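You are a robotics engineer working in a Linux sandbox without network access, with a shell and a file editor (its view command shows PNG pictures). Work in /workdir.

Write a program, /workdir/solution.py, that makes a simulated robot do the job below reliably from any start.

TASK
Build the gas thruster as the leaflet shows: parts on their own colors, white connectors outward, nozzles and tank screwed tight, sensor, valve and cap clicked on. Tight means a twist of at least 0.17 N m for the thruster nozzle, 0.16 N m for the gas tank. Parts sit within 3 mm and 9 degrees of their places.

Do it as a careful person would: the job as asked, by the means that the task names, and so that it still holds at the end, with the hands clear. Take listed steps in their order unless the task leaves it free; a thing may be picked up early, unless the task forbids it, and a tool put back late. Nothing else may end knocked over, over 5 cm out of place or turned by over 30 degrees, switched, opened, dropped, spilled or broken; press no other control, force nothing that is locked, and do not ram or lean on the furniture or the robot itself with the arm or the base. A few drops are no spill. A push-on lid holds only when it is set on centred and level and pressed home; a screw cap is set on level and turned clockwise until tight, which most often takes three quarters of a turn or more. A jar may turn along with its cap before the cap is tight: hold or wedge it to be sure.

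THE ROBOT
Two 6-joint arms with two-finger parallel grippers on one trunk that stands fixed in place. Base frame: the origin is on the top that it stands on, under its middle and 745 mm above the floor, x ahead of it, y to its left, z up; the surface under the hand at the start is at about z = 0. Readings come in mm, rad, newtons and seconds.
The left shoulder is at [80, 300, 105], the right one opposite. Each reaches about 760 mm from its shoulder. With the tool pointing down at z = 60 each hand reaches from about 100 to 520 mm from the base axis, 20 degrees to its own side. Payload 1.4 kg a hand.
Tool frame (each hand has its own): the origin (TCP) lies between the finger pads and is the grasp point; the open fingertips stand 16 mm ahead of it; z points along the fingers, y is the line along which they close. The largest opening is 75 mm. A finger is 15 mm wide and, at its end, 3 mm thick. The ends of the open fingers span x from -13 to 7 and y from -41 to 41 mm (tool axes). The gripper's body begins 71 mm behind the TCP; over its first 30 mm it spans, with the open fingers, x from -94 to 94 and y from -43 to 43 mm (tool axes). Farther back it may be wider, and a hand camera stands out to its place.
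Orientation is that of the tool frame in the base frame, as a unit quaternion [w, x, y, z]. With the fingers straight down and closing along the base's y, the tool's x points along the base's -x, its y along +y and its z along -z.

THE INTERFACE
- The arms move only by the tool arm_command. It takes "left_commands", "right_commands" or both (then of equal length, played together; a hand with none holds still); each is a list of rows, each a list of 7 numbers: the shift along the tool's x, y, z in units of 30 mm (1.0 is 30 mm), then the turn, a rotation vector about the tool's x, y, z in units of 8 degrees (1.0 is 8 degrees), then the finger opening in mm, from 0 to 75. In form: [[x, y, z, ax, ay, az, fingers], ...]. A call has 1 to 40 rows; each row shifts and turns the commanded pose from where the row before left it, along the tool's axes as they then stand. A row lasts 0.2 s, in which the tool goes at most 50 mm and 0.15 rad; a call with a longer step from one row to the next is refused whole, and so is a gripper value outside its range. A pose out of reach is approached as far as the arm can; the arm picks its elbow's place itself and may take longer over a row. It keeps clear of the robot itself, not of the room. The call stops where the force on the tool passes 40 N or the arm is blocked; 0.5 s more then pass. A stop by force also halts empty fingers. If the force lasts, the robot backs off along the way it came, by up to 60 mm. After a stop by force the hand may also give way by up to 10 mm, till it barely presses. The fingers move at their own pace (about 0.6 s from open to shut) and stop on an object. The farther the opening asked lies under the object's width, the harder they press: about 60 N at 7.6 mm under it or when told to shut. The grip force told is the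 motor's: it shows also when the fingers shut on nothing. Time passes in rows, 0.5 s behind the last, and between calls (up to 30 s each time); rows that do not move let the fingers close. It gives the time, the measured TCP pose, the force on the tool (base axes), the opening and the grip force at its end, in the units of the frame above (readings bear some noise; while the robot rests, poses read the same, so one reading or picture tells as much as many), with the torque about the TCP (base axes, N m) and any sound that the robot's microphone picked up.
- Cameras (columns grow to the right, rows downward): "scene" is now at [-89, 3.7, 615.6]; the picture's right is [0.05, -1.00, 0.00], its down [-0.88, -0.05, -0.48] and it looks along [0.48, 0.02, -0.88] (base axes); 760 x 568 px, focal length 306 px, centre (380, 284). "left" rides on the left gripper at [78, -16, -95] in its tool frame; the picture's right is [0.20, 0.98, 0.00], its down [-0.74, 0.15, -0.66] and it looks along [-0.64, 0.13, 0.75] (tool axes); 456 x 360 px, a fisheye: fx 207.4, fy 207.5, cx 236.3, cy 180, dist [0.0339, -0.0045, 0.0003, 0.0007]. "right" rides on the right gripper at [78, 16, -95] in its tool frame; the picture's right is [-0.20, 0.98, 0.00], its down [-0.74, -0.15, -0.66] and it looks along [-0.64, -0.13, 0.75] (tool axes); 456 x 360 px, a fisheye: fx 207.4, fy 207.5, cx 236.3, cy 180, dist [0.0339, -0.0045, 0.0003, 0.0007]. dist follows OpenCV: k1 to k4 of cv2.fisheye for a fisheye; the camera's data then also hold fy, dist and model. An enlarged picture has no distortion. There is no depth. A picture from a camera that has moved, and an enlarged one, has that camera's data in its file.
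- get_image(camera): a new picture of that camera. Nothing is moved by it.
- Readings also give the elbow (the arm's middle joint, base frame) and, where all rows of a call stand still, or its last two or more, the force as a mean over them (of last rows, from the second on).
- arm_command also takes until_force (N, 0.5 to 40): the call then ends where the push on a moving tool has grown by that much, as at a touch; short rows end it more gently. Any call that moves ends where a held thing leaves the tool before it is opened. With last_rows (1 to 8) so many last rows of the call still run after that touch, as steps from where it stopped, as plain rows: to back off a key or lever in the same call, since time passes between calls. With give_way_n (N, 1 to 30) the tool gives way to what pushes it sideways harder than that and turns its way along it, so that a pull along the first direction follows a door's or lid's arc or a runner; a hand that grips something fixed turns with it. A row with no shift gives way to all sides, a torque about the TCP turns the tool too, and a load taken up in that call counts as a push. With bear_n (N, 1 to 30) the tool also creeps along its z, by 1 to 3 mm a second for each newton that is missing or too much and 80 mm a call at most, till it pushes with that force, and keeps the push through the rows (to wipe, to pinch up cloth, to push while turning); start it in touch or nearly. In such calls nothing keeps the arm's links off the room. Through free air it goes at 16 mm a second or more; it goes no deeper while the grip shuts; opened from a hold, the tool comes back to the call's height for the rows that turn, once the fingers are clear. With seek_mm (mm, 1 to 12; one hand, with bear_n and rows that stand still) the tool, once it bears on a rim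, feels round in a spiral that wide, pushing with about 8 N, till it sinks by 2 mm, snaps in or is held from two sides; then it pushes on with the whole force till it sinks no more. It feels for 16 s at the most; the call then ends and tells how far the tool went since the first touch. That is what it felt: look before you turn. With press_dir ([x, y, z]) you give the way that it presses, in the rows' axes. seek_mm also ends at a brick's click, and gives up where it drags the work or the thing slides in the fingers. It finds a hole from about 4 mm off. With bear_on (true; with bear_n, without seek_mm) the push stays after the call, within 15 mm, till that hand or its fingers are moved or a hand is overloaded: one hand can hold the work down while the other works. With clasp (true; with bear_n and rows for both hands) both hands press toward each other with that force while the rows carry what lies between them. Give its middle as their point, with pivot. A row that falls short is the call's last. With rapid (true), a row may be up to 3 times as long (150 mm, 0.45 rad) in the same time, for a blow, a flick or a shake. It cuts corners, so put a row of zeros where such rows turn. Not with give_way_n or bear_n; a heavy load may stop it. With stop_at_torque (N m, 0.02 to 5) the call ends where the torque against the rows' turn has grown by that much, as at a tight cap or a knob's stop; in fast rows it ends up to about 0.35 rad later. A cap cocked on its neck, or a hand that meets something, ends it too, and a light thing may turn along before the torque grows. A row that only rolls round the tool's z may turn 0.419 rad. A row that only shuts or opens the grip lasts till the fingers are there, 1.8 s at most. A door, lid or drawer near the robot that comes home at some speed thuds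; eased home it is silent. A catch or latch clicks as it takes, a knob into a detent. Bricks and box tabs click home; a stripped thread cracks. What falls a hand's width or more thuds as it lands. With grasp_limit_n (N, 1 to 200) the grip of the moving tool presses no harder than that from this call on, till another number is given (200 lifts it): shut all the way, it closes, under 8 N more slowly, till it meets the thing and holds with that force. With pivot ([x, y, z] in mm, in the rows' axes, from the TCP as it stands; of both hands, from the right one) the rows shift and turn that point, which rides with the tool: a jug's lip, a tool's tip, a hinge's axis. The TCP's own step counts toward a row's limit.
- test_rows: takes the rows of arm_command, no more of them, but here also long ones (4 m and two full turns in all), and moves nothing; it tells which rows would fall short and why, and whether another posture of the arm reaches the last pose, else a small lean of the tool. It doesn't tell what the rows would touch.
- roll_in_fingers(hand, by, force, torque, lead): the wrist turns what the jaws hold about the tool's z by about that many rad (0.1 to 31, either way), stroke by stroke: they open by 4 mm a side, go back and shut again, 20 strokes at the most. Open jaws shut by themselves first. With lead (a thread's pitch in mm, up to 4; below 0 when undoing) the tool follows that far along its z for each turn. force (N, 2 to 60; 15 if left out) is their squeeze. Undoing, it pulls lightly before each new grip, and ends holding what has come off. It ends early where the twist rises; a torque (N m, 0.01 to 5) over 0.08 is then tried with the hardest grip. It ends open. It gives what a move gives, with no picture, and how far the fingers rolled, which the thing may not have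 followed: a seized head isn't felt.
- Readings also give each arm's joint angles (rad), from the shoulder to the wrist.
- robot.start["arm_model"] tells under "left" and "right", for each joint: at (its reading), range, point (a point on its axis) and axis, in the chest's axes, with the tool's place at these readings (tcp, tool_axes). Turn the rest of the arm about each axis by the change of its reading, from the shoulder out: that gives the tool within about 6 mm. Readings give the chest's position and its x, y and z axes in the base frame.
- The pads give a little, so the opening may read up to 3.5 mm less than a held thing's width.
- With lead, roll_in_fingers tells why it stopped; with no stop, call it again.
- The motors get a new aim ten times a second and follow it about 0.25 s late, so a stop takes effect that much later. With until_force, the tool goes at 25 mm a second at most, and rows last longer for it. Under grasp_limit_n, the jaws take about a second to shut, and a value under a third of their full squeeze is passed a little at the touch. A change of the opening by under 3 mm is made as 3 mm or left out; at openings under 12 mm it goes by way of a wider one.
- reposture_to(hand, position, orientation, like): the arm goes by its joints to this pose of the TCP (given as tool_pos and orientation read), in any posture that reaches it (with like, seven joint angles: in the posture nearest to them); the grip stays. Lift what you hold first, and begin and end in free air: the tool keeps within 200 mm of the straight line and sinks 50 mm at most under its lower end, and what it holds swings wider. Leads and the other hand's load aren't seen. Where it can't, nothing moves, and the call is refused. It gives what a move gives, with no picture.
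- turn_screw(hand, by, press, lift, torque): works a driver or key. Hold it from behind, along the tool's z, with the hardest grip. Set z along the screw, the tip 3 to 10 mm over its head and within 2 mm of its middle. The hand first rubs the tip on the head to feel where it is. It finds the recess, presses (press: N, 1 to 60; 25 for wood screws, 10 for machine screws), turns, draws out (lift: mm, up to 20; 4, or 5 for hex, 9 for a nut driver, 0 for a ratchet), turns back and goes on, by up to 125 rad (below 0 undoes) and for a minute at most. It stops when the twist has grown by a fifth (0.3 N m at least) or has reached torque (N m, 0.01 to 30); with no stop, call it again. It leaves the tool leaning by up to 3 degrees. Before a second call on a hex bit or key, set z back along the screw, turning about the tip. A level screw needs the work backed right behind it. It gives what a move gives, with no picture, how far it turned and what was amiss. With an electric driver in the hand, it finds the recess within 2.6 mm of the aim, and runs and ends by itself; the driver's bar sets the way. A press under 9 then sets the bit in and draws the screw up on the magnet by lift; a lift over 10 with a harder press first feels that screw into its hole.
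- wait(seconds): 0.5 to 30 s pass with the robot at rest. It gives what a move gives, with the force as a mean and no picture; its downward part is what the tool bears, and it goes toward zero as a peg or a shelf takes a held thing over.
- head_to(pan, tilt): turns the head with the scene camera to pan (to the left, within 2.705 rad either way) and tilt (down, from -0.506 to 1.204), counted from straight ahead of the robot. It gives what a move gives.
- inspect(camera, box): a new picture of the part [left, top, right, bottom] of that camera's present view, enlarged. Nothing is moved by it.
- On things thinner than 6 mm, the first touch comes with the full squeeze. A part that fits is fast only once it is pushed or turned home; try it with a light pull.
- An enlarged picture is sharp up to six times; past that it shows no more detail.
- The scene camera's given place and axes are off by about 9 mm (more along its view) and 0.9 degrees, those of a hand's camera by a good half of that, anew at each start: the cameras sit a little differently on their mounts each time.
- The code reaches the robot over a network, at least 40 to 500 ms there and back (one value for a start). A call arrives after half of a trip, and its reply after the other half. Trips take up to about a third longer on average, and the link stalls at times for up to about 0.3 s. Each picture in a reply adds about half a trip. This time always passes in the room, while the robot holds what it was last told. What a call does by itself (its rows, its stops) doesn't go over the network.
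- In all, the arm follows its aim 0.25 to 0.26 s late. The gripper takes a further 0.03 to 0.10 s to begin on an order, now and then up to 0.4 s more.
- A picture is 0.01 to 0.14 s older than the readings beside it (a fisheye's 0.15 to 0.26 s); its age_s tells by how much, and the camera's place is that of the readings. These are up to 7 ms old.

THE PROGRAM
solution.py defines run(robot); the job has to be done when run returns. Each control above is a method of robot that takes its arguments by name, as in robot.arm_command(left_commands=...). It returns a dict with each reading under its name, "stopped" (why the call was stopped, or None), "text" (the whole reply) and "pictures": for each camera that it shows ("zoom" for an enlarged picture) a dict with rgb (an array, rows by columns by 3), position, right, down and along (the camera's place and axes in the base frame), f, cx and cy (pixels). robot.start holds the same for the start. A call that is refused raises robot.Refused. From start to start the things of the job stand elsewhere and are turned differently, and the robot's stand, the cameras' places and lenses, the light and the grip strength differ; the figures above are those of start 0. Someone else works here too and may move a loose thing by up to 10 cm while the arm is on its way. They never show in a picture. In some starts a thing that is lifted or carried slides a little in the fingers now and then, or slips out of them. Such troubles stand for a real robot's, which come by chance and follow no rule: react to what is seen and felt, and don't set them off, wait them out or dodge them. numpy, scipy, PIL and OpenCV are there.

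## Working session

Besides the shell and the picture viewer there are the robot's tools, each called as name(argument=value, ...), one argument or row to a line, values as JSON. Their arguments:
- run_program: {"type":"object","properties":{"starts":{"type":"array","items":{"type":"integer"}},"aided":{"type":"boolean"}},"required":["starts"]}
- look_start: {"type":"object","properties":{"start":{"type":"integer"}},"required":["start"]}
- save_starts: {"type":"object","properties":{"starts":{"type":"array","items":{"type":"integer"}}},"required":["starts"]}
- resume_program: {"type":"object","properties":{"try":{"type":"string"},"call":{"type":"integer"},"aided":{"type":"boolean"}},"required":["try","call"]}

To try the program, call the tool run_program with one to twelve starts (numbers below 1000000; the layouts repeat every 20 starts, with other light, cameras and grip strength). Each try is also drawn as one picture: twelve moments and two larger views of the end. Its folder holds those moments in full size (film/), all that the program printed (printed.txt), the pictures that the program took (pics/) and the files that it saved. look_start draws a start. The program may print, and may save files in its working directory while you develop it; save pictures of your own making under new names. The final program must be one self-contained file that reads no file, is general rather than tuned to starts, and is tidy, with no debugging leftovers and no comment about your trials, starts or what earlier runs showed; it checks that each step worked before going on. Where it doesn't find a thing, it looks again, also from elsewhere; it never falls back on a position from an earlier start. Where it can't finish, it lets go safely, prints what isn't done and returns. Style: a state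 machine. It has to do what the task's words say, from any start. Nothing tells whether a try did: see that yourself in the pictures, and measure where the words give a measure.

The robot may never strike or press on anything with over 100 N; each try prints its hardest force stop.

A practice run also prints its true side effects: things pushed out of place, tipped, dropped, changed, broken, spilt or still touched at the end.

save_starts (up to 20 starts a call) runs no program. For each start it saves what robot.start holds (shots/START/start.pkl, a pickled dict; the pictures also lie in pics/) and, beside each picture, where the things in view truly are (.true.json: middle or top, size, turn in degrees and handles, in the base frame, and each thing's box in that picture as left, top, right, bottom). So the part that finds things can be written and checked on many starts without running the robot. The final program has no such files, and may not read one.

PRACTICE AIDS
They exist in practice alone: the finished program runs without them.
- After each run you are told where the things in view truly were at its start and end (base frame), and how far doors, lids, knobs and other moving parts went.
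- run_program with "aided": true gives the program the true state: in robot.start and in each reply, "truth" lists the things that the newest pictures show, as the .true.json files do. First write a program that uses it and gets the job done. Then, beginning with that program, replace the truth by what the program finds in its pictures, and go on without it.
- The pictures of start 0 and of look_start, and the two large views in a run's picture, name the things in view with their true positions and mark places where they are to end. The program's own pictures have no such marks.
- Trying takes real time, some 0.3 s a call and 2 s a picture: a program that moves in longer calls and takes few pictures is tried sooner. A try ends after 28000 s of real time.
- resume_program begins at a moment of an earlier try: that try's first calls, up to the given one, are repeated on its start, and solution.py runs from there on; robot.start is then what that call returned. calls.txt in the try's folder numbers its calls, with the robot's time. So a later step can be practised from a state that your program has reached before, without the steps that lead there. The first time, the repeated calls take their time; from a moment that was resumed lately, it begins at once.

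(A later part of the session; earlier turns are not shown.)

```bash
cd /workdir; cat src/00_header.py src/10_geometry.py src/20_shapes.py src/25_parts.py
```

```text
import contextlib
import functools
import itertools
import math
from dataclasses import dataclass

import cv2
import numpy as np
from scipy.ndimage import gaussian_filter1d
from scipy.spatial import ConvexHull, cKDTree
from scipy.spatial.transform import Rotation

# ---------------------------------------------------------------- geometry
# Lengths are in mm, angles in rad. A pose is a 4 x 4 matrix in the base frame.

UP = np.array([0.0, 0.0, 1.0])


def unit(v):
    return v / (np.linalg.norm(v, axis=-1, keepdims=True) + 1e-12)


def rotation(vector):
    return cv2.Rodrigues(np.array(vector, float))[0]


def rotation_vector(matrix):
    return Rotation.from_matrix(matrix).as_rotvec()


def pose(position=(0, 0, 0), matrix=np.eye(3)):
    result = np.eye(4)
    result[:3, :3], result[:3, 3] = matrix, position
    return result


def upright(x, y, z=0.0, yaw=0.0):
    return pose((x, y, z), rotation((0, 0, yaw)))


def inverse(frame):
    return pose(-frame[:3, :3].T @ frame[:3, 3], frame[:3, :3].T)


def carry(frame, points):
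    return np.asarray(points, float) @ frame[:3, :3].T + frame[:3, 3]


def shifted(frame, shift):
    return pose(frame[:3, 3] + shift, frame[:3, :3])


def nudged(frame, twist):
    """The frame shifted by twist[:3] and turned about its own origin by twist[3:]."""
    return pose(frame[:3, 3] + twist[:3], rotation(twist[3:]) @ frame[:3, :3])


def difference(frame, reference):
    """The twist that nudges the reference onto the frame."""
    turn = rotation_vector(frame[:3, :3] @ reference[:3, :3].T)
    return np.concatenate([frame[:3, 3] - reference[:3, 3], turn])


def yaw_of(frame):
    return math.atan2(frame[1, 0], frame[0, 0])


def lean_of(frame):
    return math.acos(np.clip(frame[2, 2], -1, 1))


def wrap(angle):
    return (angle + math.pi) % math.tau - math.pi


def heading(angle):
    return np.array([math.cos(angle), math.sin(angle), 0.0])


def grid(*axes):
    return np.stack(np.meshgrid(*axes, indexing="ij"), -1).reshape(-1, len(axes))


def spread(position, degrees):
    """Standard deviations of a twist; either argument may be one value or three."""
    return np.concatenate([np.ones(3) * position, np.ones(3) * np.radians(degrees)])


# ---------------------------------------------------------------- shapes
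# An edge has a contrast: the direction in RGB in which its inner side stands out.

ANY = (0.0, 0.0, 0.0)
DARK = (-0.4, -0.4, -0.4)
BRIGHT = (0.4, 0.4, 0.4)
BLUE = (-1.0, 0.0, 1.0)
GREEN = (-1.0, 1.4, -0.4)
RED = (1.0, -0.7, -0.3)
YELLOW = (0.6, 0.4, -1.0)
ORANGE = (1.0, -0.2, -0.8)
BRASS = (0.7, 0.3, -1.0)


def edge_rows(points, tangents, outward, contrast):
    """Edge samples as rows of point, tangent, outward direction and contrast."""
    columns = np.broadcast_arrays(points, tangents, outward, np.array(contrast, float))
    return np.hstack(columns).astype(float)


def ring(centre, radius, contrast, outward=None, step=1.6):
    angles = np.linspace(0, math.tau, max(8, int(math.tau * radius / step)), endpoint=False)
    spokes = np.stack([np.cos(angles), np.sin(angles), 0 * angles], 1)
    return edge_rows(centre + radius * spokes, np.cross(UP, spokes),
                     spokes if outward is None else outward, contrast)


def stroke(start, end, outward, contrast, step=1.6):
    start, end = np.array(start, float), np.array(end, float)
    count = max(2, int(np.linalg.norm(end - start) / step))
    points = start + (np.arange(count)[:, None] + 0.5) / count * (end - start)
    return edge_rows(points, unit(end - start), np.array(outward, float), contrast)


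class Lathe:
    """A round solid, from (radius, z, contrast of the flank that follows) going up."""

    def __init__(self, profile, centre=(0, 0)):
        self.centre = np.array([*centre, 0.0])
        self.profile = profile
        radii, levels = [p[0] for p in profile], [p[1] for p in profile]
        self.levels = np.linspace(levels[0] + 0.1, levels[-1] - 0.1,
                                  int((levels[-1] - levels[0]) / 1.2) + 2)
        self.radii = np.interp(self.levels, levels, radii)

    def hides(self, eye, points, margin):
        points = points - self.centre
        sight = eye - self.centre - points
        part = (self.levels - points[:, 2:]) / (sight[:, 2:] + 1e-9)
        off = np.hypot(points[:, :1] + part * sight[:, :1], points[:, 1:2] + part * sight[:, 1:2])
        return ((part > 1e-3) & (part < 1) & (off < self.radii + margin)).any(1)

    def outline(self, eye):
        eye = eye - self.centre
        reach, bearing = math.hypot(eye[0], eye[1]) + 1e-6, math.atan2(eye[1], eye[0])
        rows = []
        for (r0, z0, contrast), (r1, z1, _) in zip(self.profile, self.profile[1:]):
            if contrast is None or z1 - z0 < 0.3:
                continue
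            slope = (r1 - r0) / (z1 - z0)
            cosine = (r0 + slope * (eye[2] - z0)) / reach
            if abs(cosine) > 0.97:
                continue
            for side in (-1, 1):
                out = heading(bearing + side * math.acos(cosine))
                rows.append(stroke(self.centre + r0 * out + z0 * UP, self.centre + r1 * out + z1 * UP,
                                   out - slope * UP, contrast))
        return rows


class Block:
    """A box with rounded edges, from its low and high corner."""

    def __init__(self, low, high, contrast=None, crease=None, rounding=0.7):
        self.low, self.high = np.array(low, float), np.array(high, float)
        self.contrast, self.crease, self.rounding = contrast, crease, rounding

    def hides(self, eye, points, margin):
        margin = margin - self.rounding / 2
        sight = eye - points + 1e-9
        first, second = (self.low - margin - points) / sight, (self.high + margin - points) / sight
        enter, leave = np.minimum(first, second).max(1), np.maximum(first, second).min(1)
        return (enter < leave) & (leave > 0) & (enter < 1)

    def outline(self, eye):
        rows, axes = [], np.eye(3)
        if self.contrast is None:
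            return rows
        middle, half = (self.low + self.high) / 2, (self.high - self.low) / 2 - self.rounding
        for along, sign_a, sign_b in itertools.product(range(3), (-1, 1), (-1, 1)):
            faces = sign_a * axes[along - 1], sign_b * axes[along - 2]
            centre = middle + (faces[0] + faces[1]) * half
            seen = [face @ unit(eye - centre) > 0.02 for face in faces]
            if not any(seen) or (all(seen) and self.crease is None):
                continue
            out = unit(faces[0] + faces[1])
            if not all(seen):
                normal = unit(np.cross(axes[along], eye - centre))
                out = normal * np.sign(normal @ out)
            centre, span = centre + self.rounding * out, (half[along] - 0.5) * axes[along]
            rows.append(stroke(centre - span, centre + span, faces[0] if all(seen) else out,
                               self.crease if all(seen) else self.contrast))
        return rows


class Hull:
    """A convex solid that only hides what lies behind it."""

    def __init__(self, corners):
        self.planes = np.unique(ConvexHull(corners).equations.round(6), axis=0)

    def hides(self, eye, points, margin):
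        heights = points @ self.planes[:, :3].T + self.planes[:, 3] - margin
        rates = (eye - points) @ self.planes[:, :3].T + 1e-9
        enter = np.where(rates < 0, -heights / rates, 0).max(1)
        leave = np.where(rates > 0, -heights / rates, 1).min(1)
        return np.maximum(enter, 0) < np.minimum(leave, 1)

    def outline(self, eye):
        return []


class Balls:
    """Balls (x, y, z, radius) that only hide what lies behind them."""

    def __init__(self, balls):
        self.centres, self.radii = balls[:, :3], balls[:, 3]

    def hides(self, eye, points, margin):
        along = np.clip(unit(points - eye) @ (self.centres - eye).T, 0, np.linalg.norm(points - eye, axis=1)[:, None])
        return (np.sum((self.centres - eye) ** 2, 1) - along ** 2 < (self.radii + margin) ** 2).any(1)


class Shape:
    """Solids, and the edges that are marked on them."""

    def __init__(self, solids, marks=()):
        self.solids, self.marks = solids, list(marks)

    def hides(self, frame, eye, points, margin):
        local = inverse(frame)
        eye, points = carry(local, eye), carry(local, points)
        return np.any([solid.hides(eye, points, margin) for solid in self.solids], 0)

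    def edges(self, frame, eye, blockers=()):
        """Points, normals across the line of sight and contrasts of the edges in view."""
        local_eye = carry(inverse(frame), eye)
        rows = np.vstack(self.marks + [r for solid in self.solids for r in solid.outline(local_eye)])
        points, turn = carry(frame, rows[:, :3]), frame[:3, :3].T
        normals = unit(np.cross(rows[:, 3:6] @ turn, points - eye))
        normals *= np.sign(np.sum(normals * (rows[:, 6:9] @ turn), 1) + 1e-9)[:, None]
        hidden = self.hides(frame, eye, points, -0.3)
        for shape, place in blockers:
            hidden |= shape.hides(place, eye, points, 1.0)
        return points[~hidden], normals[~hidden], rows[~hidden, 9:]


class Group:
    """Shapes that are seen as one, each with its place in the group."""

    def __init__(self, members):
        self.members = members

    def edges(self, frame, eye, blockers=()):
        placed = [(shape, frame @ place) for shape, place in self.members]
        edges = [shape.edges(place, eye, [*blockers, *placed[:index], *placed[index + 1:]])
                 for index, (shape, place) in enumerate(placed)]
        return [np.vstack(column) for column in zip(*edges)]


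@dataclass
class Bulk:
    """Room that a thing takes up: a box whose upright edges are grown by a radius."""
    frame: np.ndarray
    half: np.ndarray
    radius: float = 0.0

    def at(self, frame):
        return Bulk(frame @ self.frame, self.half, self.radius)

    def distance(self, points):
        x, y, z = np.moveaxis(np.abs((points - self.frame[:3, 3]) @ self.frame[:3, :3]) - self.half, -1, 0)
        return corner_distance(corner_distance(x, y) - self.radius, z)


def corner_distance(first, second):
    outside = np.sqrt(np.maximum(first, 0) ** 2 + np.maximum(second, 0) ** 2)
    return outside + np.minimum(np.maximum(first, second), 0)


def box(low, high):
    low, high = np.array(low, float), np.array(high, float)
    return Bulk(pose((low + high) / 2), (high - low) / 2)


def column(radius, low, high, centre=(0, 0)):
    return Bulk(pose((*centre, (low + high) / 2)), np.array([0, 0, (high - low) / 2]), radius)


# ---------------------------------------------------------------- the kit

PLATE_TOP = 14.0
STEMS = {"blue": [(-62, -44), (-62, 44)], "green": [(62, -44), (62, 44)]}
STUDS = {"valve": (0, 50), "sensor": (-19, -50), "cap": (19, -50)}


def manifold_shape():
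    """The manifold, with its origin in the middle of its underside."""
    top = PLATE_TOP
    solids = [Block((-80, -65, 0), (80, 65, top)), Lathe([(12, top, None), (12, top + 14, None)])]
    marks = [ring((0, 0, top + 14), 6.4, DARK)]
    for colour, contrast in (("blue", BLUE), ("green", GREEN)):
        for x, y in STEMS[colour]:
            out = np.sign(x)
            solids.append(Lathe([(4.2, top, None), (4.2, top + 33, None)], (x, y)))
            fence = sorted((45.5 * out, 49.3 * out))
            solids.append(Block((fence[0], y - 12, top), (fence[1], y + 12, top + 6)))
            marks.append(stroke((x + 12 * out, y - 11, top), (x + 12 * out, y + 11, top),
                                (out, 0, 0), contrast))
            marks += [stroke((x - 9 * out, y + 12 * side, top), (x + 11 * out, y + 12 * side, top),
                             (0, side, 0), contrast) for side in (-1, 1)]
    for name, contrast in (("valve", DARK), ("sensor", YELLOW), ("cap", RED)):
        solids.append(Lathe([(4.6, top, None), (4.6, top + 10, None)], STUDS[name]))
        marks.append(ring((*STUDS[name], top), 12, contrast))
    marks += [ring((x, 0, top + 1.3), 1.35, DARK) for x in (-70, -45, 45, 70)]
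    for side in (-1, 1):
        marks.append(stroke((-77, 64.6 * side, top), (77, 64.6 * side, top), (0, side, 0), BRIGHT, 5))
        marks.append(stroke((79.6 * side, -62, top), (79.6 * side, 62, top), (side, 0, 0), BRIGHT, 5))
    return Shape(solids, marks)


def coil_shape(colour):
    """A coil, with its connector toward +x."""
    return Shape([Block((-12, -12, 0), (12, 12, 24), colour, ANY), Block((11, -7, 3), (21, 7, 16), BRIGHT)],
                 [ring((0, 0, z), 4.7, DARK) for z in (0, 24)])


def plug_shape(foot, body, shoulder, top, joint=None):
    """A part that clicks on: a foot, a coloured body and a chamfer up to the top (radius, z)."""
    marks = [ring((0, 0, 0), 8.95, foot), ring((0, 0, 0), 4.8, DARK), ring((0, 0, top[1]), top[0], ANY),
             ring((0, 0, 11), 8.95, joint, -UP) if joint else ring((0, 0, shoulder), 8.95, ANY)]
    return Shape([Lathe([(8.95, 0, foot), (8.95, 11, body), (8.95, shoulder, body), (*top, None)])], marks)


def nozzle_shape():
    return Shape([Lathe([(11.8, 0, BRASS), (11.8, 12, None), (6, 12.01, ANY), (12, 34, None)])],
                 [ring((0, 0, 0), 11.8, BRASS), ring((0, 0, 12), 11.8, ANY),
                  ring((0, 0, 34), 12, ANY), ring((0, 0, 34), 10.3, DARK)])


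def filter_shape():
    return Shape([Lathe([(5, 0, None), (6, 1, ANY), (6, 35, None), (5, 36, None)])],
                 [ring((0, 0, 1), 6, ANY), ring((0, 0, 35), 6, ANY)])


def tank_shape():
    dome = [(24 * math.cos(a), 78 + 20 * math.sin(a), ANY) for a in np.radians(range(0, 90, 11))]
    return Shape([Lathe([(18.3, 0, BRASS), (18.3, 18, None), (28, 18.01, None), (28, 22, None),
                         (24, 22.01, ANY), *dome])],
                 [ring((0, 0, 0), 18.3, BRASS), ring((0, 0, 18), 28, ANY), ring((0, 0, 22), 28, ANY),
                  ring((0, 0, 62.2), 24.1, GREEN, -UP), ring((0, 0, 72), 24.1, GREEN, UP)])


def collar_shape():
    return Shape([Lathe([(27.9, 0, ORANGE), (27.9, 28, None)])],
                 [ring((0, 0, 0), 27.9, ORANGE), ring((0, 0, 28), 27.9, ANY), ring((0, 0, 28), 24.4, ANY)])


SHEET = pose(matrix=rotation((0, math.radians(27), 0)))  # the leaflet's page leans back along x


def leaflet_shape():
    """The leaflet's stand, with its origin in the middle of the page's lower edge."""
    top = carry(SHEET, (0, 0, 297))
    marks = [stroke((0, -208, 0), (0, 208, 0), (-1, 0, 0), BRIGHT, 6)]
    marks += [stroke((0, y, 0), top + (0, y, 0), (0, y, 0), ANY, 9) for y in (-210, 210)]
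    return Shape([Hull([corner + (0, y, 0) for corner in (0 * top, top, (193, 0, 0) + 0 * top) for y in (-210, 210)])],
                 marks)


@dataclass(frozen=True)
class Tint:
    """A range of hues in degrees, and the least saturation that counts."""
    hue: float
    width: float
    saturation: float


BLUE_TINT, GREEN_TINT, RED_TINT = Tint(217, 16, 0.3), Tint(137, 28, 0.25), Tint(0, 11, 0.4)
YELLOW_TINT, BRASS_TINT = Tint(50, 14, 0.33), Tint(41, 12, 0.28)
ORANGE_TINT, BRONZE_TINT = Tint(20, 9, 0.4), Tint(28, 14, 0.15)


def band(radius, low, high):
    return np.vstack([ring((0, 0, z), radius, ANY, step=radius / 3)[:, :3] for z in np.linspace(low, high, 3)])


@dataclass(eq=False)
class Kind:
    name: str
    shape: Shape
    width: float  # between the fingers
    height: float
    tint: Tint = None
    patch: np.ndarray = None  # points of the surface that have the tint
    levels: tuple = ()  # heights at which it may be gripped; the first suits fitting it
    bulks: list = None
    round: bool = True

    def __post_init__(self):
        self.bulks = self.bulks or [column(self.width / 2, 0, self.height)]
        self.size = max(self.width, self.height)


def coil_kind(name, colour, tint):
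    faces = [np.roll(point, axis) for point in itertools.product((-12, 12), (-9, 9), (-9, 9)) for axis in range(3)]
    return Kind(name, coil_shape(colour), 24, 24, tint, faces + 12 * UP, (14, 20),
                [box((-12, -12, 0), (12, 12, 24)), box((12, -7, 3), (21, 7, 16))], round=False)


MANIFOLD = Kind("manifold", manifold_shape(), 160, 47, round=False, bulks=[
    box((-80, -65, 0), (80, 65, PLATE_TOP)), column(12, 0, 28),
    *[box((x * 47.4 / 62 - 2, y - 12, 0), (x * 47.4 / 62 + 2, y + 12, 20)) for places in STEMS.values() for x, y in places],
    *[column(4.5, 0, 47, place) for places in STEMS.values() for place in places],
    *[column(4.5, 0, 24, place) for place in STUDS.values()]])
BLUE_COIL, GREEN_COIL = coil_kind("blue coil", BLUE, BLUE_TINT), coil_kind("green coil", GREEN, GREEN_TINT)
NOZZLE = Kind("nozzle", nozzle_shape(), 24, 34, BRASS_TINT, band(11.8, 2, 10), (15, 30))
CAP = Kind("cap", plug_shape(RED, RED, 18, (8, 19)), 18, 19, RED_TINT, band(9, 3, 16), (15,))
VALVE = Kind("valve", plug_shape(BRASS, DARK, 24, (6, 28), (-0.8, -0.5, 0.3)), 18, 28,
             BRASS_TINT, band(9, 3, 8), (16, 22))
SENSOR = Kind("sensor", plug_shape(ANY, YELLOW, 30, (7, 33), YELLOW), 18, 33,
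              YELLOW_TINT, band(9, 14, 28), (18, 27))
FILTER = Kind("filter", filter_shape(), 12, 36, BRONZE_TINT, band(6, 4, 32), (30,))
TANK = Kind("tank", tank_shape(), 48, 98, GREEN_TINT, band(24, 65, 70), (58,),
            [column(24, 0, 98), column(28, 0, 22)])
COLLAR = Kind("collar", collar_shape(), 56, 28, ORANGE_TINT, band(28, 4, 24), (20, 25))
KIT = {BLUE_COIL: 2, GREEN_COIL: 2, NOZZLE: 4, CAP: 1, VALVE: 1, SENSOR: 1, FILTER: 1, TANK: 1, COLLAR: 1}

LEAFLET = Kind("leaflet", leaflet_shape(), 420, 265, round=False, bulks=[
    box((-12, -228, -60), (175, 228, 312)).at(SHEET), box((200, -900, 0), (600, 900, 900))])  # and the wall behind
PRINT = [(-182, 197, 275, 291), (-143, -58, 8, 77), (75, 135, 22, 62),
         *[(y - 28, y + 28, 199, 229) for y in (153, 53, -48, -150)],
         *[(y - 26, y + 26, 110, 140) for y in (153, 53, -48)]]  # the page's dark patches: y from, to, z from, to


def resting_poses(kind):
    """How a part may rest on the table: upright, on a side, or upside down if that differs."""
    turns = [(0, 0, 0), (0, -math.pi / 2, 0)]
    turns += [] if kind.round else [(math.pi / 2, 0, 0), (-math.pi / 2, 0, 0)]
    turns += [] if kind in (FILTER, TANK, COLLAR) else [(math.pi, 0, 0)]
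    poses = [pose(matrix=rotation(turn)) @ pose(-kind.height / 2 * UP) for turn in turns]
    return [shifted(frame, (kind.height if abs(frame[2, 2]) > 0.7 else kind.width + 4 * (kind is TANK)) / 2 * UP)
            for frame in poses]


@dataclass(eq=False)
class Seat:
    """A part's place on the manifold. Heights are those of its foot over that place."""
    kind: Kind
    home: np.ndarray
    entry: float  # from where it is lowered
    guide: float  # where it meets its stem, stud or bore
    loose: float = 0.0  # where it rests until it is clicked or screwed on
    pitch: float = 0.0


def leaflet_steps():
    """The seats in the leaflet's order; within a step the order is free."""
    stems = [(kind, x, y) for kind, colour in ((BLUE_COIL, "blue"), (GREEN_COIL, "green")) for x, y in STEMS[colour]]
    return [[Seat(kind, upright(x, y, PLATE_TOP, 0 if x > 0 else math.pi), 42, 33) for kind, x, y in stems],
            [Seat(NOZZLE, upright(x, y, PLATE_TOP + 24), 20, 9, loose=4, pitch=1.0) for _, x, y in stems],
            [Seat(kind, upright(*STUDS[kind.name], PLATE_TOP), 20, 10, loose=2) for kind in (CAP, VALVE, SENSOR)],
            [Seat(FILTER, upright(0, 0, PLATE_TOP), 24, 14)],
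            [Seat(TANK, upright(0, 0, PLATE_TOP), 45, 14, loose=6, pitch=1.5)],
            [Seat(COLLAR, upright(0, 0, PLATE_TOP + 22), 86, 58)]]


# ---------------------------------------------------------------- the hand

PADS, TIPS = 6.0, 13.0  # how far ahead of the TCP a part is held in a deep and in a shallow grasp
FINGER = [(16, -4, 2.5), (-8, -27, 7), (-52, -70, 25), (-62, -95, 26)]  # z, back edge's x, thickness
FINGER_FRONT = 7.0
FINGER_SHAPES = {side: Shape([Hull([(x, side * y, z) for z, back, thickness in pair
                                    for x in (back, FINGER_FRONT) for y in (0, thickness)])
                              for pair in zip(FINGER, FINGER[1:])]) for side in (-1, 1)}
BODY_SHAPE = Shape([Block((-95, -48, -130), (7, 48, -62))])


def hand_balls(opening, camera):
    """Balls (x, y, z, radius) that fill the hand, in the tool's frame."""
    levels, backs, thicknesses = np.array(FINGER[::-1]).T
    balls, z = [], 14.0
    while z > -64:
        radius, back = max(2, np.interp(z, levels, thicknesses) / 2), np.interp(z, levels, backs)
        count = 2 + int((FINGER_FRONT - back - 2 * radius) / max(6, 1.4 * radius))
        balls += [(x, side * (opening / 2 + radius), z, radius) for side in (-1, 1)
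                  for x in np.linspace(FINGER_FRONT - radius, back + radius, count)]
        z -= max(4, 0.9 * radius)
    balls += [(x, y, -80, 18) for x in (-78, -55, -32, -9) for y in (-30, 0, 30)]
    balls += [(-44, 0, -115, 36), (-44, 0, -150, 36)]
    centre = carry(camera, (0, 0, -13))
    balls += [(*(part * centre + (1 - part) * np.array([-20, 0, -120])), 12) for part in (0.25, 0.5, 0.75)]
    return np.array(balls + [(*centre, 21)])


def part_balls(kind):
    """Small balls over a part's flank and ends, in its own frame."""
    radius = (kind.bulks[-1].radius or 14) - 2
    return np.array([(*(radius * heading(angle) + z * UP), 2) for angle in np.arange(8) * math.tau / 8
                     for z in (2, kind.height / 2, kind.height - 2)])
```

```bash
cd /workdir; cat src/30_vision.py src/40_kinematics.py src/50_robot.py
```

```text
# ---------------------------------------------------------------- vision

class Picture:
    """A picture with its camera; the frame's axes are right, down and along the view."""

    def __init__(self, data, frame=None):
        self.rgb = cv2.GaussianBlur(np.asarray(data["rgb"], np.float32), (0, 0), 0.8)
        self.size = np.array(self.rgb.shape[1::-1])
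        self.lens = Lens(data)
        self.frame = camera_frame(data) if frame is None else frame
        self.blurred = functools.cache(lambda blur: cv2.GaussianBlur(self.rgb, (0, 0), blur))
        self.mask = functools.cache(self.tinted)

    @property
    def eye(self):
        return self.frame[:3, 3]

    def project(self, points):
        return self.lens.project(carry(inverse(self.frame), points))

    def rays(self, pixels):
        return self.lens.rays(pixels) @ self.frame[:3, :3].T

    def on_level(self, pixels, height):
        rays = self.rays(pixels)
        return self.eye + rays * (height - self.eye[2]) / np.minimum(rays[..., 2:], -1e-3)

    def shows(self, pixels, border=3):
        return np.all((pixels > border) & (pixels < self.size - border), -1)

    def sample(self, pixels, image=None):
        grid = (pixels.reshape(-1, pixels.shape[-2], 2) - 0.5).astype(np.float32)
        values = cv2.remap(self.rgb if image is None else image, grid, None, cv2.INTER_LINEAR,
                           borderMode=cv2.BORDER_REPLICATE)
        return values.reshape(*pixels.shape[:-1], -1)

    def tints(self):
        """Hue, saturation and value against the colour of the surroundings."""
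        ground = cv2.medianBlur(np.uint8(cv2.resize(self.rgb, None, fx=0.125, fy=0.125)), 21)
        ground = cv2.resize(cv2.blur(np.float32(ground), (5, 5)), self.size) + 4
        return cv2.cvtColor((self.rgb + 4) / ground, cv2.COLOR_RGB2HSV)

    def tinted(self, tint):
        hue, saturation, _ = np.moveaxis(self.tints, -1, 0)
        return np.uint8((np.abs((hue - tint.hue + 180) % 360 - 180) < tint.width) & (saturation > tint.saturation))

    def trace(self, shape, frame, blockers):
        """A shape's edges here: points, normals, contrasts, pixels and pixels per mm of normal."""
        points, normals, contrasts = shape.edges(frame, self.eye, blockers)
        pixels = self.project(points)
        steps = (self.project(points + 0.1 * normals) - pixels) / 0.1
        keep = self.shows(pixels)
        return points[keep], normals[keep], contrasts[keep], pixels[keep], steps[keep]


class Lens:
    def __init__(self, data):
        self.focal, self.centre = data["f"], np.array([data["cx"], data["cy"]])
        self.bend = np.array(data["dist"]) if data.get("model") == "fisheye" else None

    def project(self, points):
        flat, depth = points[..., :2], points[..., 2:]
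        if self.bend is None:
            return self.centre + self.focal * flat / np.maximum(depth, 1e-3)
        angle = np.arctan2(np.linalg.norm(flat, axis=-1, keepdims=True), depth)
        return self.centre + self.focal * unit(flat) * self.bent(angle)

    def bent(self, angle):
        return angle * np.polyval([*self.bend[::-1], 1], angle ** 2)

    def rays(self, pixels):
        flat = (np.asarray(pixels, float) - self.centre) / self.focal
        if self.bend is None:
            return unit(np.concatenate([flat, np.ones_like(flat[..., :1])], -1))
        angles = np.linspace(0, 1.7, 200)
        angle = np.interp(np.linalg.norm(flat, axis=-1, keepdims=True), self.bent(angles), angles)
        return np.concatenate([unit(flat) * np.sin(angle), np.cos(angle)], -1)


def camera_frame(data):
    axes = np.array([data["right"], data["down"], data["along"]], float).T
    return pose(data["position"], Rotation.from_matrix(axes).as_matrix())


def edge_strength(slopes, levels, contrasts):
    """How well colour slopes across edges agree with their contrasts, relative to the light."""
    signed = -np.sum(slopes * contrasts, -1)
    strength = np.where(contrasts.any(-1), signed, 0.55 * np.linalg.norm(slopes, axis=-1))
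    return strength / (levels + 40)


def search(picture, shape, frame, radius, blockers=(), blur=2.0):
    """Slide the shape over the level it stands on, by up to radius; gives best pose and score."""
    points, _, contrasts, pixels, steps = picture.trace(shape, frame, blockers)
    if len(points) < 12:
        return frame, 0.0
    pick = np.linspace(0, len(points) - 1, min(len(points), 160)).astype(int)
    points, contrasts, across = points[pick], contrasts[pick], unit(steps[pick])
    spacing = max(blur / np.median(np.linalg.norm(steps, axis=1)), radius / 30)
    blur = max(blur, 0.6 * spacing * np.median(np.linalg.norm(steps, axis=1)))
    ticks = np.arange(-radius, radius + spacing, spacing)
    shifts = np.array([(x, y, 0) for x in ticks for y in ticks if math.hypot(x, y) <= radius])
    image = picture.blurred(round(2 * blur) / 2)
    pixels = picture.project(points + shifts[:, None])
    outer, inner = (picture.sample(pixels + s * blur * across, image) for s in (1, -1))
    strength = edge_strength(outer - inner, (outer + inner).mean(-1) / 2, contrasts)
    scores = np.mean(np.tanh(np.maximum(strength, 0) / 0.15) * picture.shows(pixels), 1)
    return shifted(frame, shifts[np.argmax(scores)]), float(scores.max())


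def find_edges(picture, pixels, across, contrasts, window):
    """For each edge sample: how many pixels off the nearest clear edge lies, and its strength."""
    offsets = np.arange(-window - 3, window + 3.1, 0.5)
    lines = pixels[:, None] + offsets[:, None] * across[:, None]
    sideways = (across[:, ::-1] * (-1.5, 1.5))[:, None]
    colours = sum(picture.sample(lines + k * sideways) for k in (-1, 0, 1)) / 3
    slopes = 2 * gaussian_filter1d(colours, 1.5, axis=1, order=1)
    strength = edge_strength(slopes, colours.mean((1, 2))[:, None], contrasts[:, None])[:, 5:-5]
    offsets, rows = offsets[5:-5], np.arange(len(pixels))
    before, here, after = strength[:, :-2], strength[:, 1:-1], strength[:, 2:]
    peaks = np.where((here >= before) & (here > after), here, 0)
    best = np.argmax(np.sqrt(np.maximum(peaks, 0)) * np.exp(-0.8 * (offsets[1:-1] / window) ** 2), 1)
    before, here, after = before[rows, best], here[rows, best], after[rows, best]
    fine = 0.25 * (before - after) / np.minimum(before - 2 * here + after, -1e-9)
    return offsets[best + 1] + np.clip(fine, -0.5, 0.5), peaks[rows, best]


@dataclass
class Fit:
    frame: np.ndarray
    information: np.ndarray
    support: float
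    count: int


def fit(pictures, shape, frame, deviation, blockers=(), windows=(10, 7, 5, 3, 3), prior=None):
    """Settle a shape's edges on those of the pictures; deviation is that of the prior pose."""
    prior = frame if prior is None else prior
    stiffness = np.diag(1 / deviation ** 2)
    for window in windows:
        gains, offsets, trust = [], [], []
        for picture in pictures:
            points, normals, contrasts, pixels, steps = picture.trace(shape, frame, blockers)
            if len(points) == 0:
                continue
            offset, strength = find_edges(picture, pixels, unit(steps), contrasts, window)
            lever = np.hstack([normals, np.cross(points - frame[:3, 3], normals)])
            gains.append(lever * np.linalg.norm(steps, axis=1)[:, None])
            offsets.append(offset)
            trust.append(np.clip((strength - 0.008) / 0.025, 0, 1))
        if not gains:
            return Fit(frame, np.zeros((6, 6)), 0.0, 0)
        gains, offsets, trust = np.vstack(gains), np.concatenate(offsets), np.concatenate(trust)
        pull, twist = stiffness @ difference(prior, frame), np.zeros(6)
        for scale in np.geomspace(window, max(0.25 * window, 0.9), 8):
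            weights = trust / (1 + ((offsets - gains @ twist) / scale) ** 2) ** 2
            weighted = gains.T * weights / EDGE_NOISE ** 2
            twist = np.linalg.solve(weighted @ gains + stiffness, weighted @ offsets + pull)
        frame = nudged(frame, twist)
    agree = trust * (np.abs(offsets - gains @ twist) < 1.2)
    return Fit(frame, weighted @ gains, float(agree.mean()), int(agree.sum()))


EDGE_NOISE = 1.5  # pixels, allowing for neighbouring samples erring alike


# ---------------------------------------------------------------- kinematics

JOINTS = [0, 1, 3, 4, 5, 6]  # the readings that belong to real joints
STRAIGHT_ELBOW = 0.3
MASSES = np.array([1.4, 1.45, 0.4, 0.9])  # kg: upper arm, forearm, wrist, hand
MASS_PLACES = np.array([[0, 0.5, 0.5, 0, 0, 0, 0], [0, 0, 0.35, 0.65, 0, 0, 0],
                        [0, 0, 0, 0, 1, 0, 0], [0, 0, 0, 0, 0, 0.7, 0.3]])  # from the joints and the TCP


class Chain:
    """An arm's joints as the robot's model gives them; all methods take stacks of postures."""

    def __init__(self, start, hand):
        model = start["arm_model"][hand]
        chest = pose(start["chest position"], np.array(start["chest axes"]).T)
        self.zero, self.range = np.array(model["at"])[JOINTS], np.array(model["range"])[JOINTS]
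        self.range[2, 0] = STRAIGHT_ELBOW
        self.points = carry(chest, model["point"])[JOINTS]
        self.axes = unit(np.array(model["axis"])[JOINTS] @ chest[:3, :3].T)
        self.tool = chest @ pose(model["tcp"], Rotation.from_matrix(
            np.array(model["tool_axes"]).T).as_matrix())
        self.foot = self.points[0] * (1, 1, 0)
        self.screws = np.zeros((6, 4, 4))
        self.screws[:, :3, :3] = np.cross(np.eye(3), self.axes[:, None])
        self.screws[:, :3, 3] = np.cross(self.points, self.axes)

    def forward(self, joints):
        """The tool's pose, and each joint's point and axis."""
        turns = (joints - self.zero)[..., None, None]
        steps = np.eye(4) + np.sin(turns) * self.screws + (1 - np.cos(turns)) * (self.screws @ self.screws)
        for index in range(1, 6):
            steps[..., index, :, :] = steps[..., index - 1, :, :] @ steps[..., index, :, :]
        points = (steps[..., :3, :3] @ self.points[..., None])[..., 0] + steps[..., :3, 3]
        axes = (steps[..., :3, :3] @ self.axes[..., None])[..., 0]
        return steps[..., 5, :, :] @ self.tool, points, axes

    def solve(self, targets, seed=None):
        """Joints for tool poses, and by how much each misses its pose."""
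        wrists = (targets @ inverse(self.tool) @ [*self.points[5], 1])[:, :3] - self.foot
        joints = np.tile([0.0, 0.6, 1.4, 0.9, math.pi / 2, 0.0] if seed is None else seed, (len(targets), 1))
        joints[:, 0] = np.arctan2(wrists[:, 1], wrists[:, 0]) * self.axes[0, 2]
        live, miss = np.arange(len(targets)), np.zeros(len(targets))
        for _ in range(20):
            tools, points, axes = self.forward(joints[live])
            turn = rotation_vector(targets[live, :3, :3] @ tools[:, :3, :3].transpose(0, 2, 1))
            error = np.hstack([targets[live, :3, 3] - tools[:, :3, 3], 200 * turn])
            gains = np.concatenate([np.cross(axes, tools[:, None, :3, 3] - points), 200 * axes], 2)
            step = np.linalg.solve(gains @ gains.transpose(0, 2, 1) + 30 * np.eye(6),
                                   gains @ error[..., None])[..., 0]
            joints[live] += step / np.maximum(1, np.abs(step).max(1, keepdims=True) / 0.5)
            joints[:, 2], joints[:, 5] = np.maximum(joints[:, 2], STRAIGHT_ELBOW), wrap(joints[:, 5])
            miss[live] = np.linalg.norm(error, axis=1)
            live = live[miss[live] > 0.05]
            if len(live) == 0:
                break
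        return joints, miss

    def room(self, joints):
        """How many rad the joint is from its limit that is nearest to one."""
        return np.minimum(joints - self.range[:, 0], self.range[:, 1] - joints).min(-1)

    def loads(self, joints):
        """The torque of the arm's own weight about each joint, in N m."""
        tool, points, axes = self.forward(joints)
        centres = MASS_PLACES @ np.concatenate([points, tool[..., None, :3, 3]], -2)
        moments = np.cross(centres[..., None, :, :] - points[..., None, :], -9.81e-3 * MASSES[:, None] * UP)
        return np.einsum("jm,...jmk,...jk->...j", np.arange(6)[:, None] <= [1, 2, 3, 5], moments, axes)


class Belief:
    """A Kalman filter over named groups of unknowns."""

    def __init__(self):
        self.slots, self.mean, self.covariance = {}, np.zeros(0), np.zeros((0, 0))

    def __getitem__(self, key):
        return self.mean[self.slots[key]]

    def deviation(self, key):
        return np.sqrt(self.covariance.diagonal()[self.slots[key]])

    def reset(self, key, mean, deviation):
        if key not in self.slots:
            self.slots[key] = len(self.mean) + np.arange(len(mean))
            self.mean = np.pad(self.mean, (0, len(mean)))
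            self.covariance = np.pad(self.covariance, (0, len(mean)))
        slot = self.slots[key]
        self.mean[slot], self.covariance[slot], self.covariance[:, slot] = mean, 0, 0
        self.loosen(key, deviation)

    def loosen(self, key, deviation):
        self.covariance[self.slots[key], self.slots[key]] += np.square(deviation)

    def update(self, keys, residual, noise, gate=30.0):
        """Take in that residual(*groups) is zero but for noise; refuses what seems unlikely."""
        slot = np.concatenate([self.slots[key] for key in keys])
        cuts = np.cumsum([len(self.slots[key]) for key in keys])[:-1]
        mean = self.mean
        for _ in range(2):
            error = residual(*np.split(mean[slot], cuts))
            gains = np.array([residual(*np.split(mean[slot] + step, cuts)) - error
                              for step in 1e-5 * np.eye(len(slot))]).T / 1e-5
            error = error + gains @ (self.mean - mean)[slot]
            link = self.covariance[:, slot] @ gains.T
            weight = np.linalg.inv(gains @ link[slot] + noise)
            mean = self.mean - link @ weight @ error
        if error @ weight @ error > gate:
            return False
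        self.mean, self.covariance = mean, self.covariance - link @ weight @ link.T
        self.covariance = (self.covariance + self.covariance.T) / 2
        return True


# An arm's errors: its foot's twist, joint offsets, sag per N m, and its camera's twist.
FOOT, OFFSETS, SAG, MOUNT = slice(0, 6), slice(6, 12), slice(12, 18), slice(18, 24)
ARM_ERRORS = np.concatenate([np.zeros(12), np.radians([0, 0.05, 0.08, 0.3, 1.05, 0]), np.zeros(6)])
ARM_DEVIATION = np.concatenate([spread(3, (0.4, 1.2, 0.4)), np.radians([1.5, 0.7, 0.7, 2, 2, 2]),
                                np.radians([0.001, 0.03, 0.08, 0.15, 0.3, 0.001]), spread(5, 0.6)])


# ---------------------------------------------------------------- the robot

DEAD_BAND = np.array([2.0, 3.5, 3.0, 3.0, 3.5, 3.5]) / 1000  # rad by which a joint trails its aim
STIFFNESS = np.array([80.0, 80.0, 80.0, 10.0, 10.0, 10.0])  # N m per rad that it lags
READING_NOISE, JOINT_NOISE = spread(0.1, 0.06), 0.0005


class Trouble(Exception):
    """A step did not go as it should."""


class Lost(Trouble):
    """A thing is not where it was believed to be."""

    def __init__(self, thing, how="is not where it was"):
        super().__init__(f"the {thing.kind.name} {how}")
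        self.thing = thing


class Rig:
    """The robot's calls, its newest readings and what is believed of its errors."""

    def __init__(self, robot):
        self.robot, self.readings, self.belief = robot, robot.start, Belief()
        self.snaps = 0  # how many have been heard
        self.head = Head(self)
        self.arms = [Arm(self, "left"), Arm(self, "right")]

    def call(self, name, **arguments):
        try:
            reply = getattr(self.robot, name)(**arguments)
        except self.robot.Refused as refusal:
            raise Trouble(f"{name} was refused: {refusal}") from refusal
        if "left_tool_pos" in reply:
            self.readings = reply
        self.snaps += "snap" in str(reply.get("heard"))
        return reply


class Camera:
    """A camera whose true place follows from the told one and from its errors in the belief."""

    def __init__(self, rig, name):
        self.rig, self.name = rig, name
        data = rig.robot.start["pictures"][name]
        self.lens, self.limits = Lens(data), np.array(data["rgb"].shape[1::-1])

    @property
    def errors(self):
        return self.rig.belief[self]

    def develop(self, data):
        picture = Picture(data)
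        picture.camera, picture.locate = self, self.locator(picture.frame)
        picture.frame = picture.locate(self.errors)
        return picture

    def whole(self):
        return self.develop(self.rig.call("get_image", camera=self.name)["pictures"][self.name])

    def zoom(self, pixel, half):
        """An enlarged picture round a pixel; half is half its height in pixels of the plain view."""
        limits = self.limits
        half = np.minimum(max(half, np.max(limits / self.aspect) / 12) * self.aspect, limits / 2)
        pixel = np.clip(pixel, half, limits - half)
        corners = [int(round(value)) for value in (*(pixel - half), *(pixel + half))]
        return self.develop(self.rig.call("inspect", camera=self.name, box=corners)["pictures"]["zoom"])

    def look(self, point, radius):
        """An enlarged picture of a ball in the room."""
        local = carry(inverse(self.view), point)
        rim = local + radius * np.array([heading(angle) for angle in np.arange(8) * math.tau / 8])
        pixels = self.lens.project(rim)
        return self.zoom(self.lens.project(local), np.max(np.ptp(pixels, axis=0) / self.aspect) / 2)


class Head(Camera):
    aspect = np.array([4 / 3, 1])

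    def __init__(self, rig):
        super().__init__(rig, "scene")
        self.told = camera_frame(rig.robot.start["pictures"]["scene"])
        rig.belief.reset(self, np.zeros(6), spread((6, 6, 10), 0.8))

    @property
    def view(self):
        return self.locator(self.told)(self.errors)

    def turn(self, pan, tilt):
        if abs(self.rig.readings["head pan, tilt"][0] - pan) > 0.05:
            self.rig.call("head_to", pan=float(pan), tilt=float(tilt))
            self.whole()

    def locator(self, told):
        self.told = told
        return lambda errors: told @ nudged(np.eye(4), errors)


class Arm(Camera):
    """One arm with its hand and camera. Joints are as they are read; poses are the true ones."""
    aspect = np.ones(2)

    def __init__(self, rig, name):
        super().__init__(rig, name)
        self.chain = Chain(rig.robot.start, name)
        self.mount = inverse(self.told_tool) @ camera_frame(rig.robot.start["pictures"][name])
        rig.belief.reset(self, ARM_ERRORS, ARM_DEVIATION)
        self.aim, self.aim_known, self.calibrated = self.joints, False, False
        self.opening, self.load, self.grip = 75.0, None, None  # grip: the load's pose in the tool

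    def reading(self, name):
        return self.rig.readings[f"{self.name}_{name}"]

    @property
    def told_tool(self):
        w, x, y, z = self.reading("orientation")
        return pose(self.reading("tool_pos"), Rotation.from_quat([x, y, z, w]).as_matrix())

    @property
    def joints(self):
        return self.refined(self.told_tool)

    def refined(self, told_tool):
        """The joint readings, made finer with a told pose of the tool."""
        rough = np.array(self.reading("joint angles"))[JOINTS]
        tool, points, axes = self.chain.forward(rough)
        gains = np.hstack([np.cross(axes, tool[:3, 3] - points), axes]) / READING_NOISE
        error = difference(told_tool, tool) / READING_NOISE
        return rough + np.linalg.solve(gains @ gains.T + np.eye(6) / JOINT_NOISE ** 2, gains @ error)

    @property
    def tool(self):
        return self.forward(self.joints)[0]

    @property
    def view(self):
        return self.tool @ self.true_mount(self.errors)

    def true_mount(self, errors):
        return self.mount @ nudged(np.eye(4), errors[MOUNT])

    def foot_error(self, errors):
        return nudged(pose(self.chain.foot), errors[FOOT]) @ pose(-self.chain.foot)

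    def locator(self, told):
        joints = self.refined(told @ inverse(self.mount))
        return lambda errors: self.forward(joints, errors)[0] @ self.true_mount(errors)

    def forward(self, joints, errors=None):
        """The tool's true pose and the joints' true points."""
        errors = self.errors if errors is None else errors
        tools, points, _ = self.chain.forward(joints + errors[OFFSETS] + errors[SAG] * self.chain.loads(joints))
        foot = self.foot_error(errors)
        return foot @ tools, carry(foot, points)

    def solve(self, targets):
        """Joints that put the tool truly at these poses, and their room (below 0: out of reach)."""
        errors = self.errors
        joints, miss = self.chain.solve(inverse(self.foot_error(errors)) @ np.asarray(targets))
        joints = joints - errors[OFFSETS]
        joints = joints - errors[SAG] * self.chain.loads(joints)
        return joints, np.where(miss < 0.5, self.chain.room(joints), -1.0)

    def blockers(self):
        """The parts of the hand that may hide things from a camera."""
        tool, gap = self.tool, self.reading("finger_gap")
        return [(BODY_SHAPE, tool)] + [(shape, tool @ pose((0, side * gap / 2, 0)))
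                                       for side, shape in FINGER_SHAPES.items()]

    def take_aim(self):
        """Command the pose that the tool has: the aim is then known, and the hand bears on nothing."""
        joints = self.joints
        try:
            self.rig.call("reposture_to", hand=self.name, position=list(self.reading("tool_pos")),
                          orientation=list(self.reading("orientation")),
                          like=list(self.reading("joint angles")))
            self.aim, self.aim_known = joints, True
        except Trouble:
            self.aim = self.joints

    def in_rows(self, postures):
        """The postures, with more put in where a step is too long for one row."""
        tools, result = self.chain.forward(postures)[0], [postures[0]]
        for index in range(1, len(postures)):
            twist = difference(tools[index], tools[index - 1])
            count = math.ceil(max(np.linalg.norm(twist[:3]) / 46, np.linalg.norm(twist[3:]) / 0.147, 1e-3))
            result.extend(np.linspace(postures[index - 1], postures[index], count + 1)[1:])
        return np.array(result)

    def follow(self, postures, rest=0):
        """Aim at the postures, one a row, and then rest for some rows; gives the last reply."""
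        if not self.aim_known:
            self.take_aim()
        postures = self.in_rows(np.vstack([self.aim, *postures]))
        postures = np.vstack([postures, np.repeat(postures[-1:], rest, 0)])
        tools = self.chain.forward(postures)[0]
        steps = [inverse(before) @ after for before, after in zip(tools, tools[1:])]
        rows = [[*(step[:3, 3] / 30).round(6).tolist(),
                 *(np.degrees(rotation_vector(step[:3, :3])) / 8).round(6).tolist(), float(self.opening)]
                for step in steps]
        for first in range(0, len(rows), 40):
            reply = self.rig.call("arm_command", **{f"{self.name}_commands": rows[first:first + 40]})
            self.aim = postures[min(first + 40, len(rows))]
            if reply["stopped"]:
                self.aim, self.aim_known = self.joints, False
                break
        if self.load and (self.reading("finger_gap") < 4 or "left the tool" in str(reply["stopped"])):
            raise Lost(self.load, "has left the fingers")
        return reply

    def move(self, postures, rest=0):
        """Follow the postures where nothing should stop the arm."""
        stopped = self.follow(postures, rest)["stopped"]
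        if stopped:
            raise Trouble(f"the {self.name} arm stopped: {stopped}")

    def trace(self, tools):
        """Postures that lead the tool through these poses, ahead of the joints' friction."""
        postures, room = self.solve(tools)
        if room.min() < 0:
            raise Trouble(f"the {self.name} arm cannot reach that far")
        before = np.vstack([self.joints, self.joints, postures[:-2]])[:len(postures)]
        return postures + DEAD_BAND * np.clip((postures - before) / 0.003, -1, 1)

    def slide(self, target, step=8.0, rest=0):
        """Go straight to a pose nearby, by so many mm a row."""
        tool = self.tool
        twist = difference(target, tool)
        count = math.ceil(max(np.linalg.norm(twist[:3]) / step, np.linalg.norm(twist[3:]) / 0.08, 1e-3))
        self.move(self.trace([nudged(tool, twist * (index + 1) / count) for index in range(count)]), rest)

    @property
    def gains(self):
        """The tool's twist per rad of each joint."""
        tool, points, axes = self.chain.forward(self.joints + self.errors[OFFSETS])
        return np.hstack([np.cross(axes, tool[:3, 3] - points), axes]).T

    @property
    def lead(self):
        """The twist from where the tool is to where it is aimed."""
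        return self.gains @ (self.aim - self.joints)

    def nudge(self, *twists):
        """Shift the aim by a small twist, or to each of several in turn."""
        self.move([self.aim + np.linalg.solve(self.gains, twist) for twist in twists])

    def settle(self, target, tolerance=0.8, tries=5):
        """Correct until the tool rests within the tolerance of the target."""
        for _ in range(tries):
            if self.distance(target) < tolerance:
                break
            self.nudge(CORRECTION * np.clip(difference(target, self.tool), -spread(3, 2), spread(3, 2)))

    def distance(self, target):
        twist = difference(target, self.tool)
        return max(np.linalg.norm(twist[:3]), 40 * np.linalg.norm(twist[3:]))

    def yielding(self, point, force, torque=0.0):
        """By how much the aim has to lead the joints to push down (N) and turn clockwise (N m) at a point."""
        moment = np.cross(point - self.tool[:3, 3], -force * UP) / 1000 - torque * UP
        torques = self.gains.T @ np.concatenate([-force * UP / 1000, moment])
        return torques * (1 / STIFFNESS + self.errors[SAG])

    def ease_to(self, aim, rest=0):
        """Shift the aim of a blocked arm in small steps; gives the reply."""
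        count = math.ceil(np.abs(aim - self.aim).max() / 0.02 + 1e-3)
        return self.follow(np.linspace(self.aim, aim, count + 1)[1:], rest)

    def set_fingers(self, opening):
        self.opening = opening
        self.follow([], rest=2)


CORRECTION = np.array([0.7, 0.7, 0.7, 0.4, 0.4, 0.4])  # the share of an error that a nudge takes back
```

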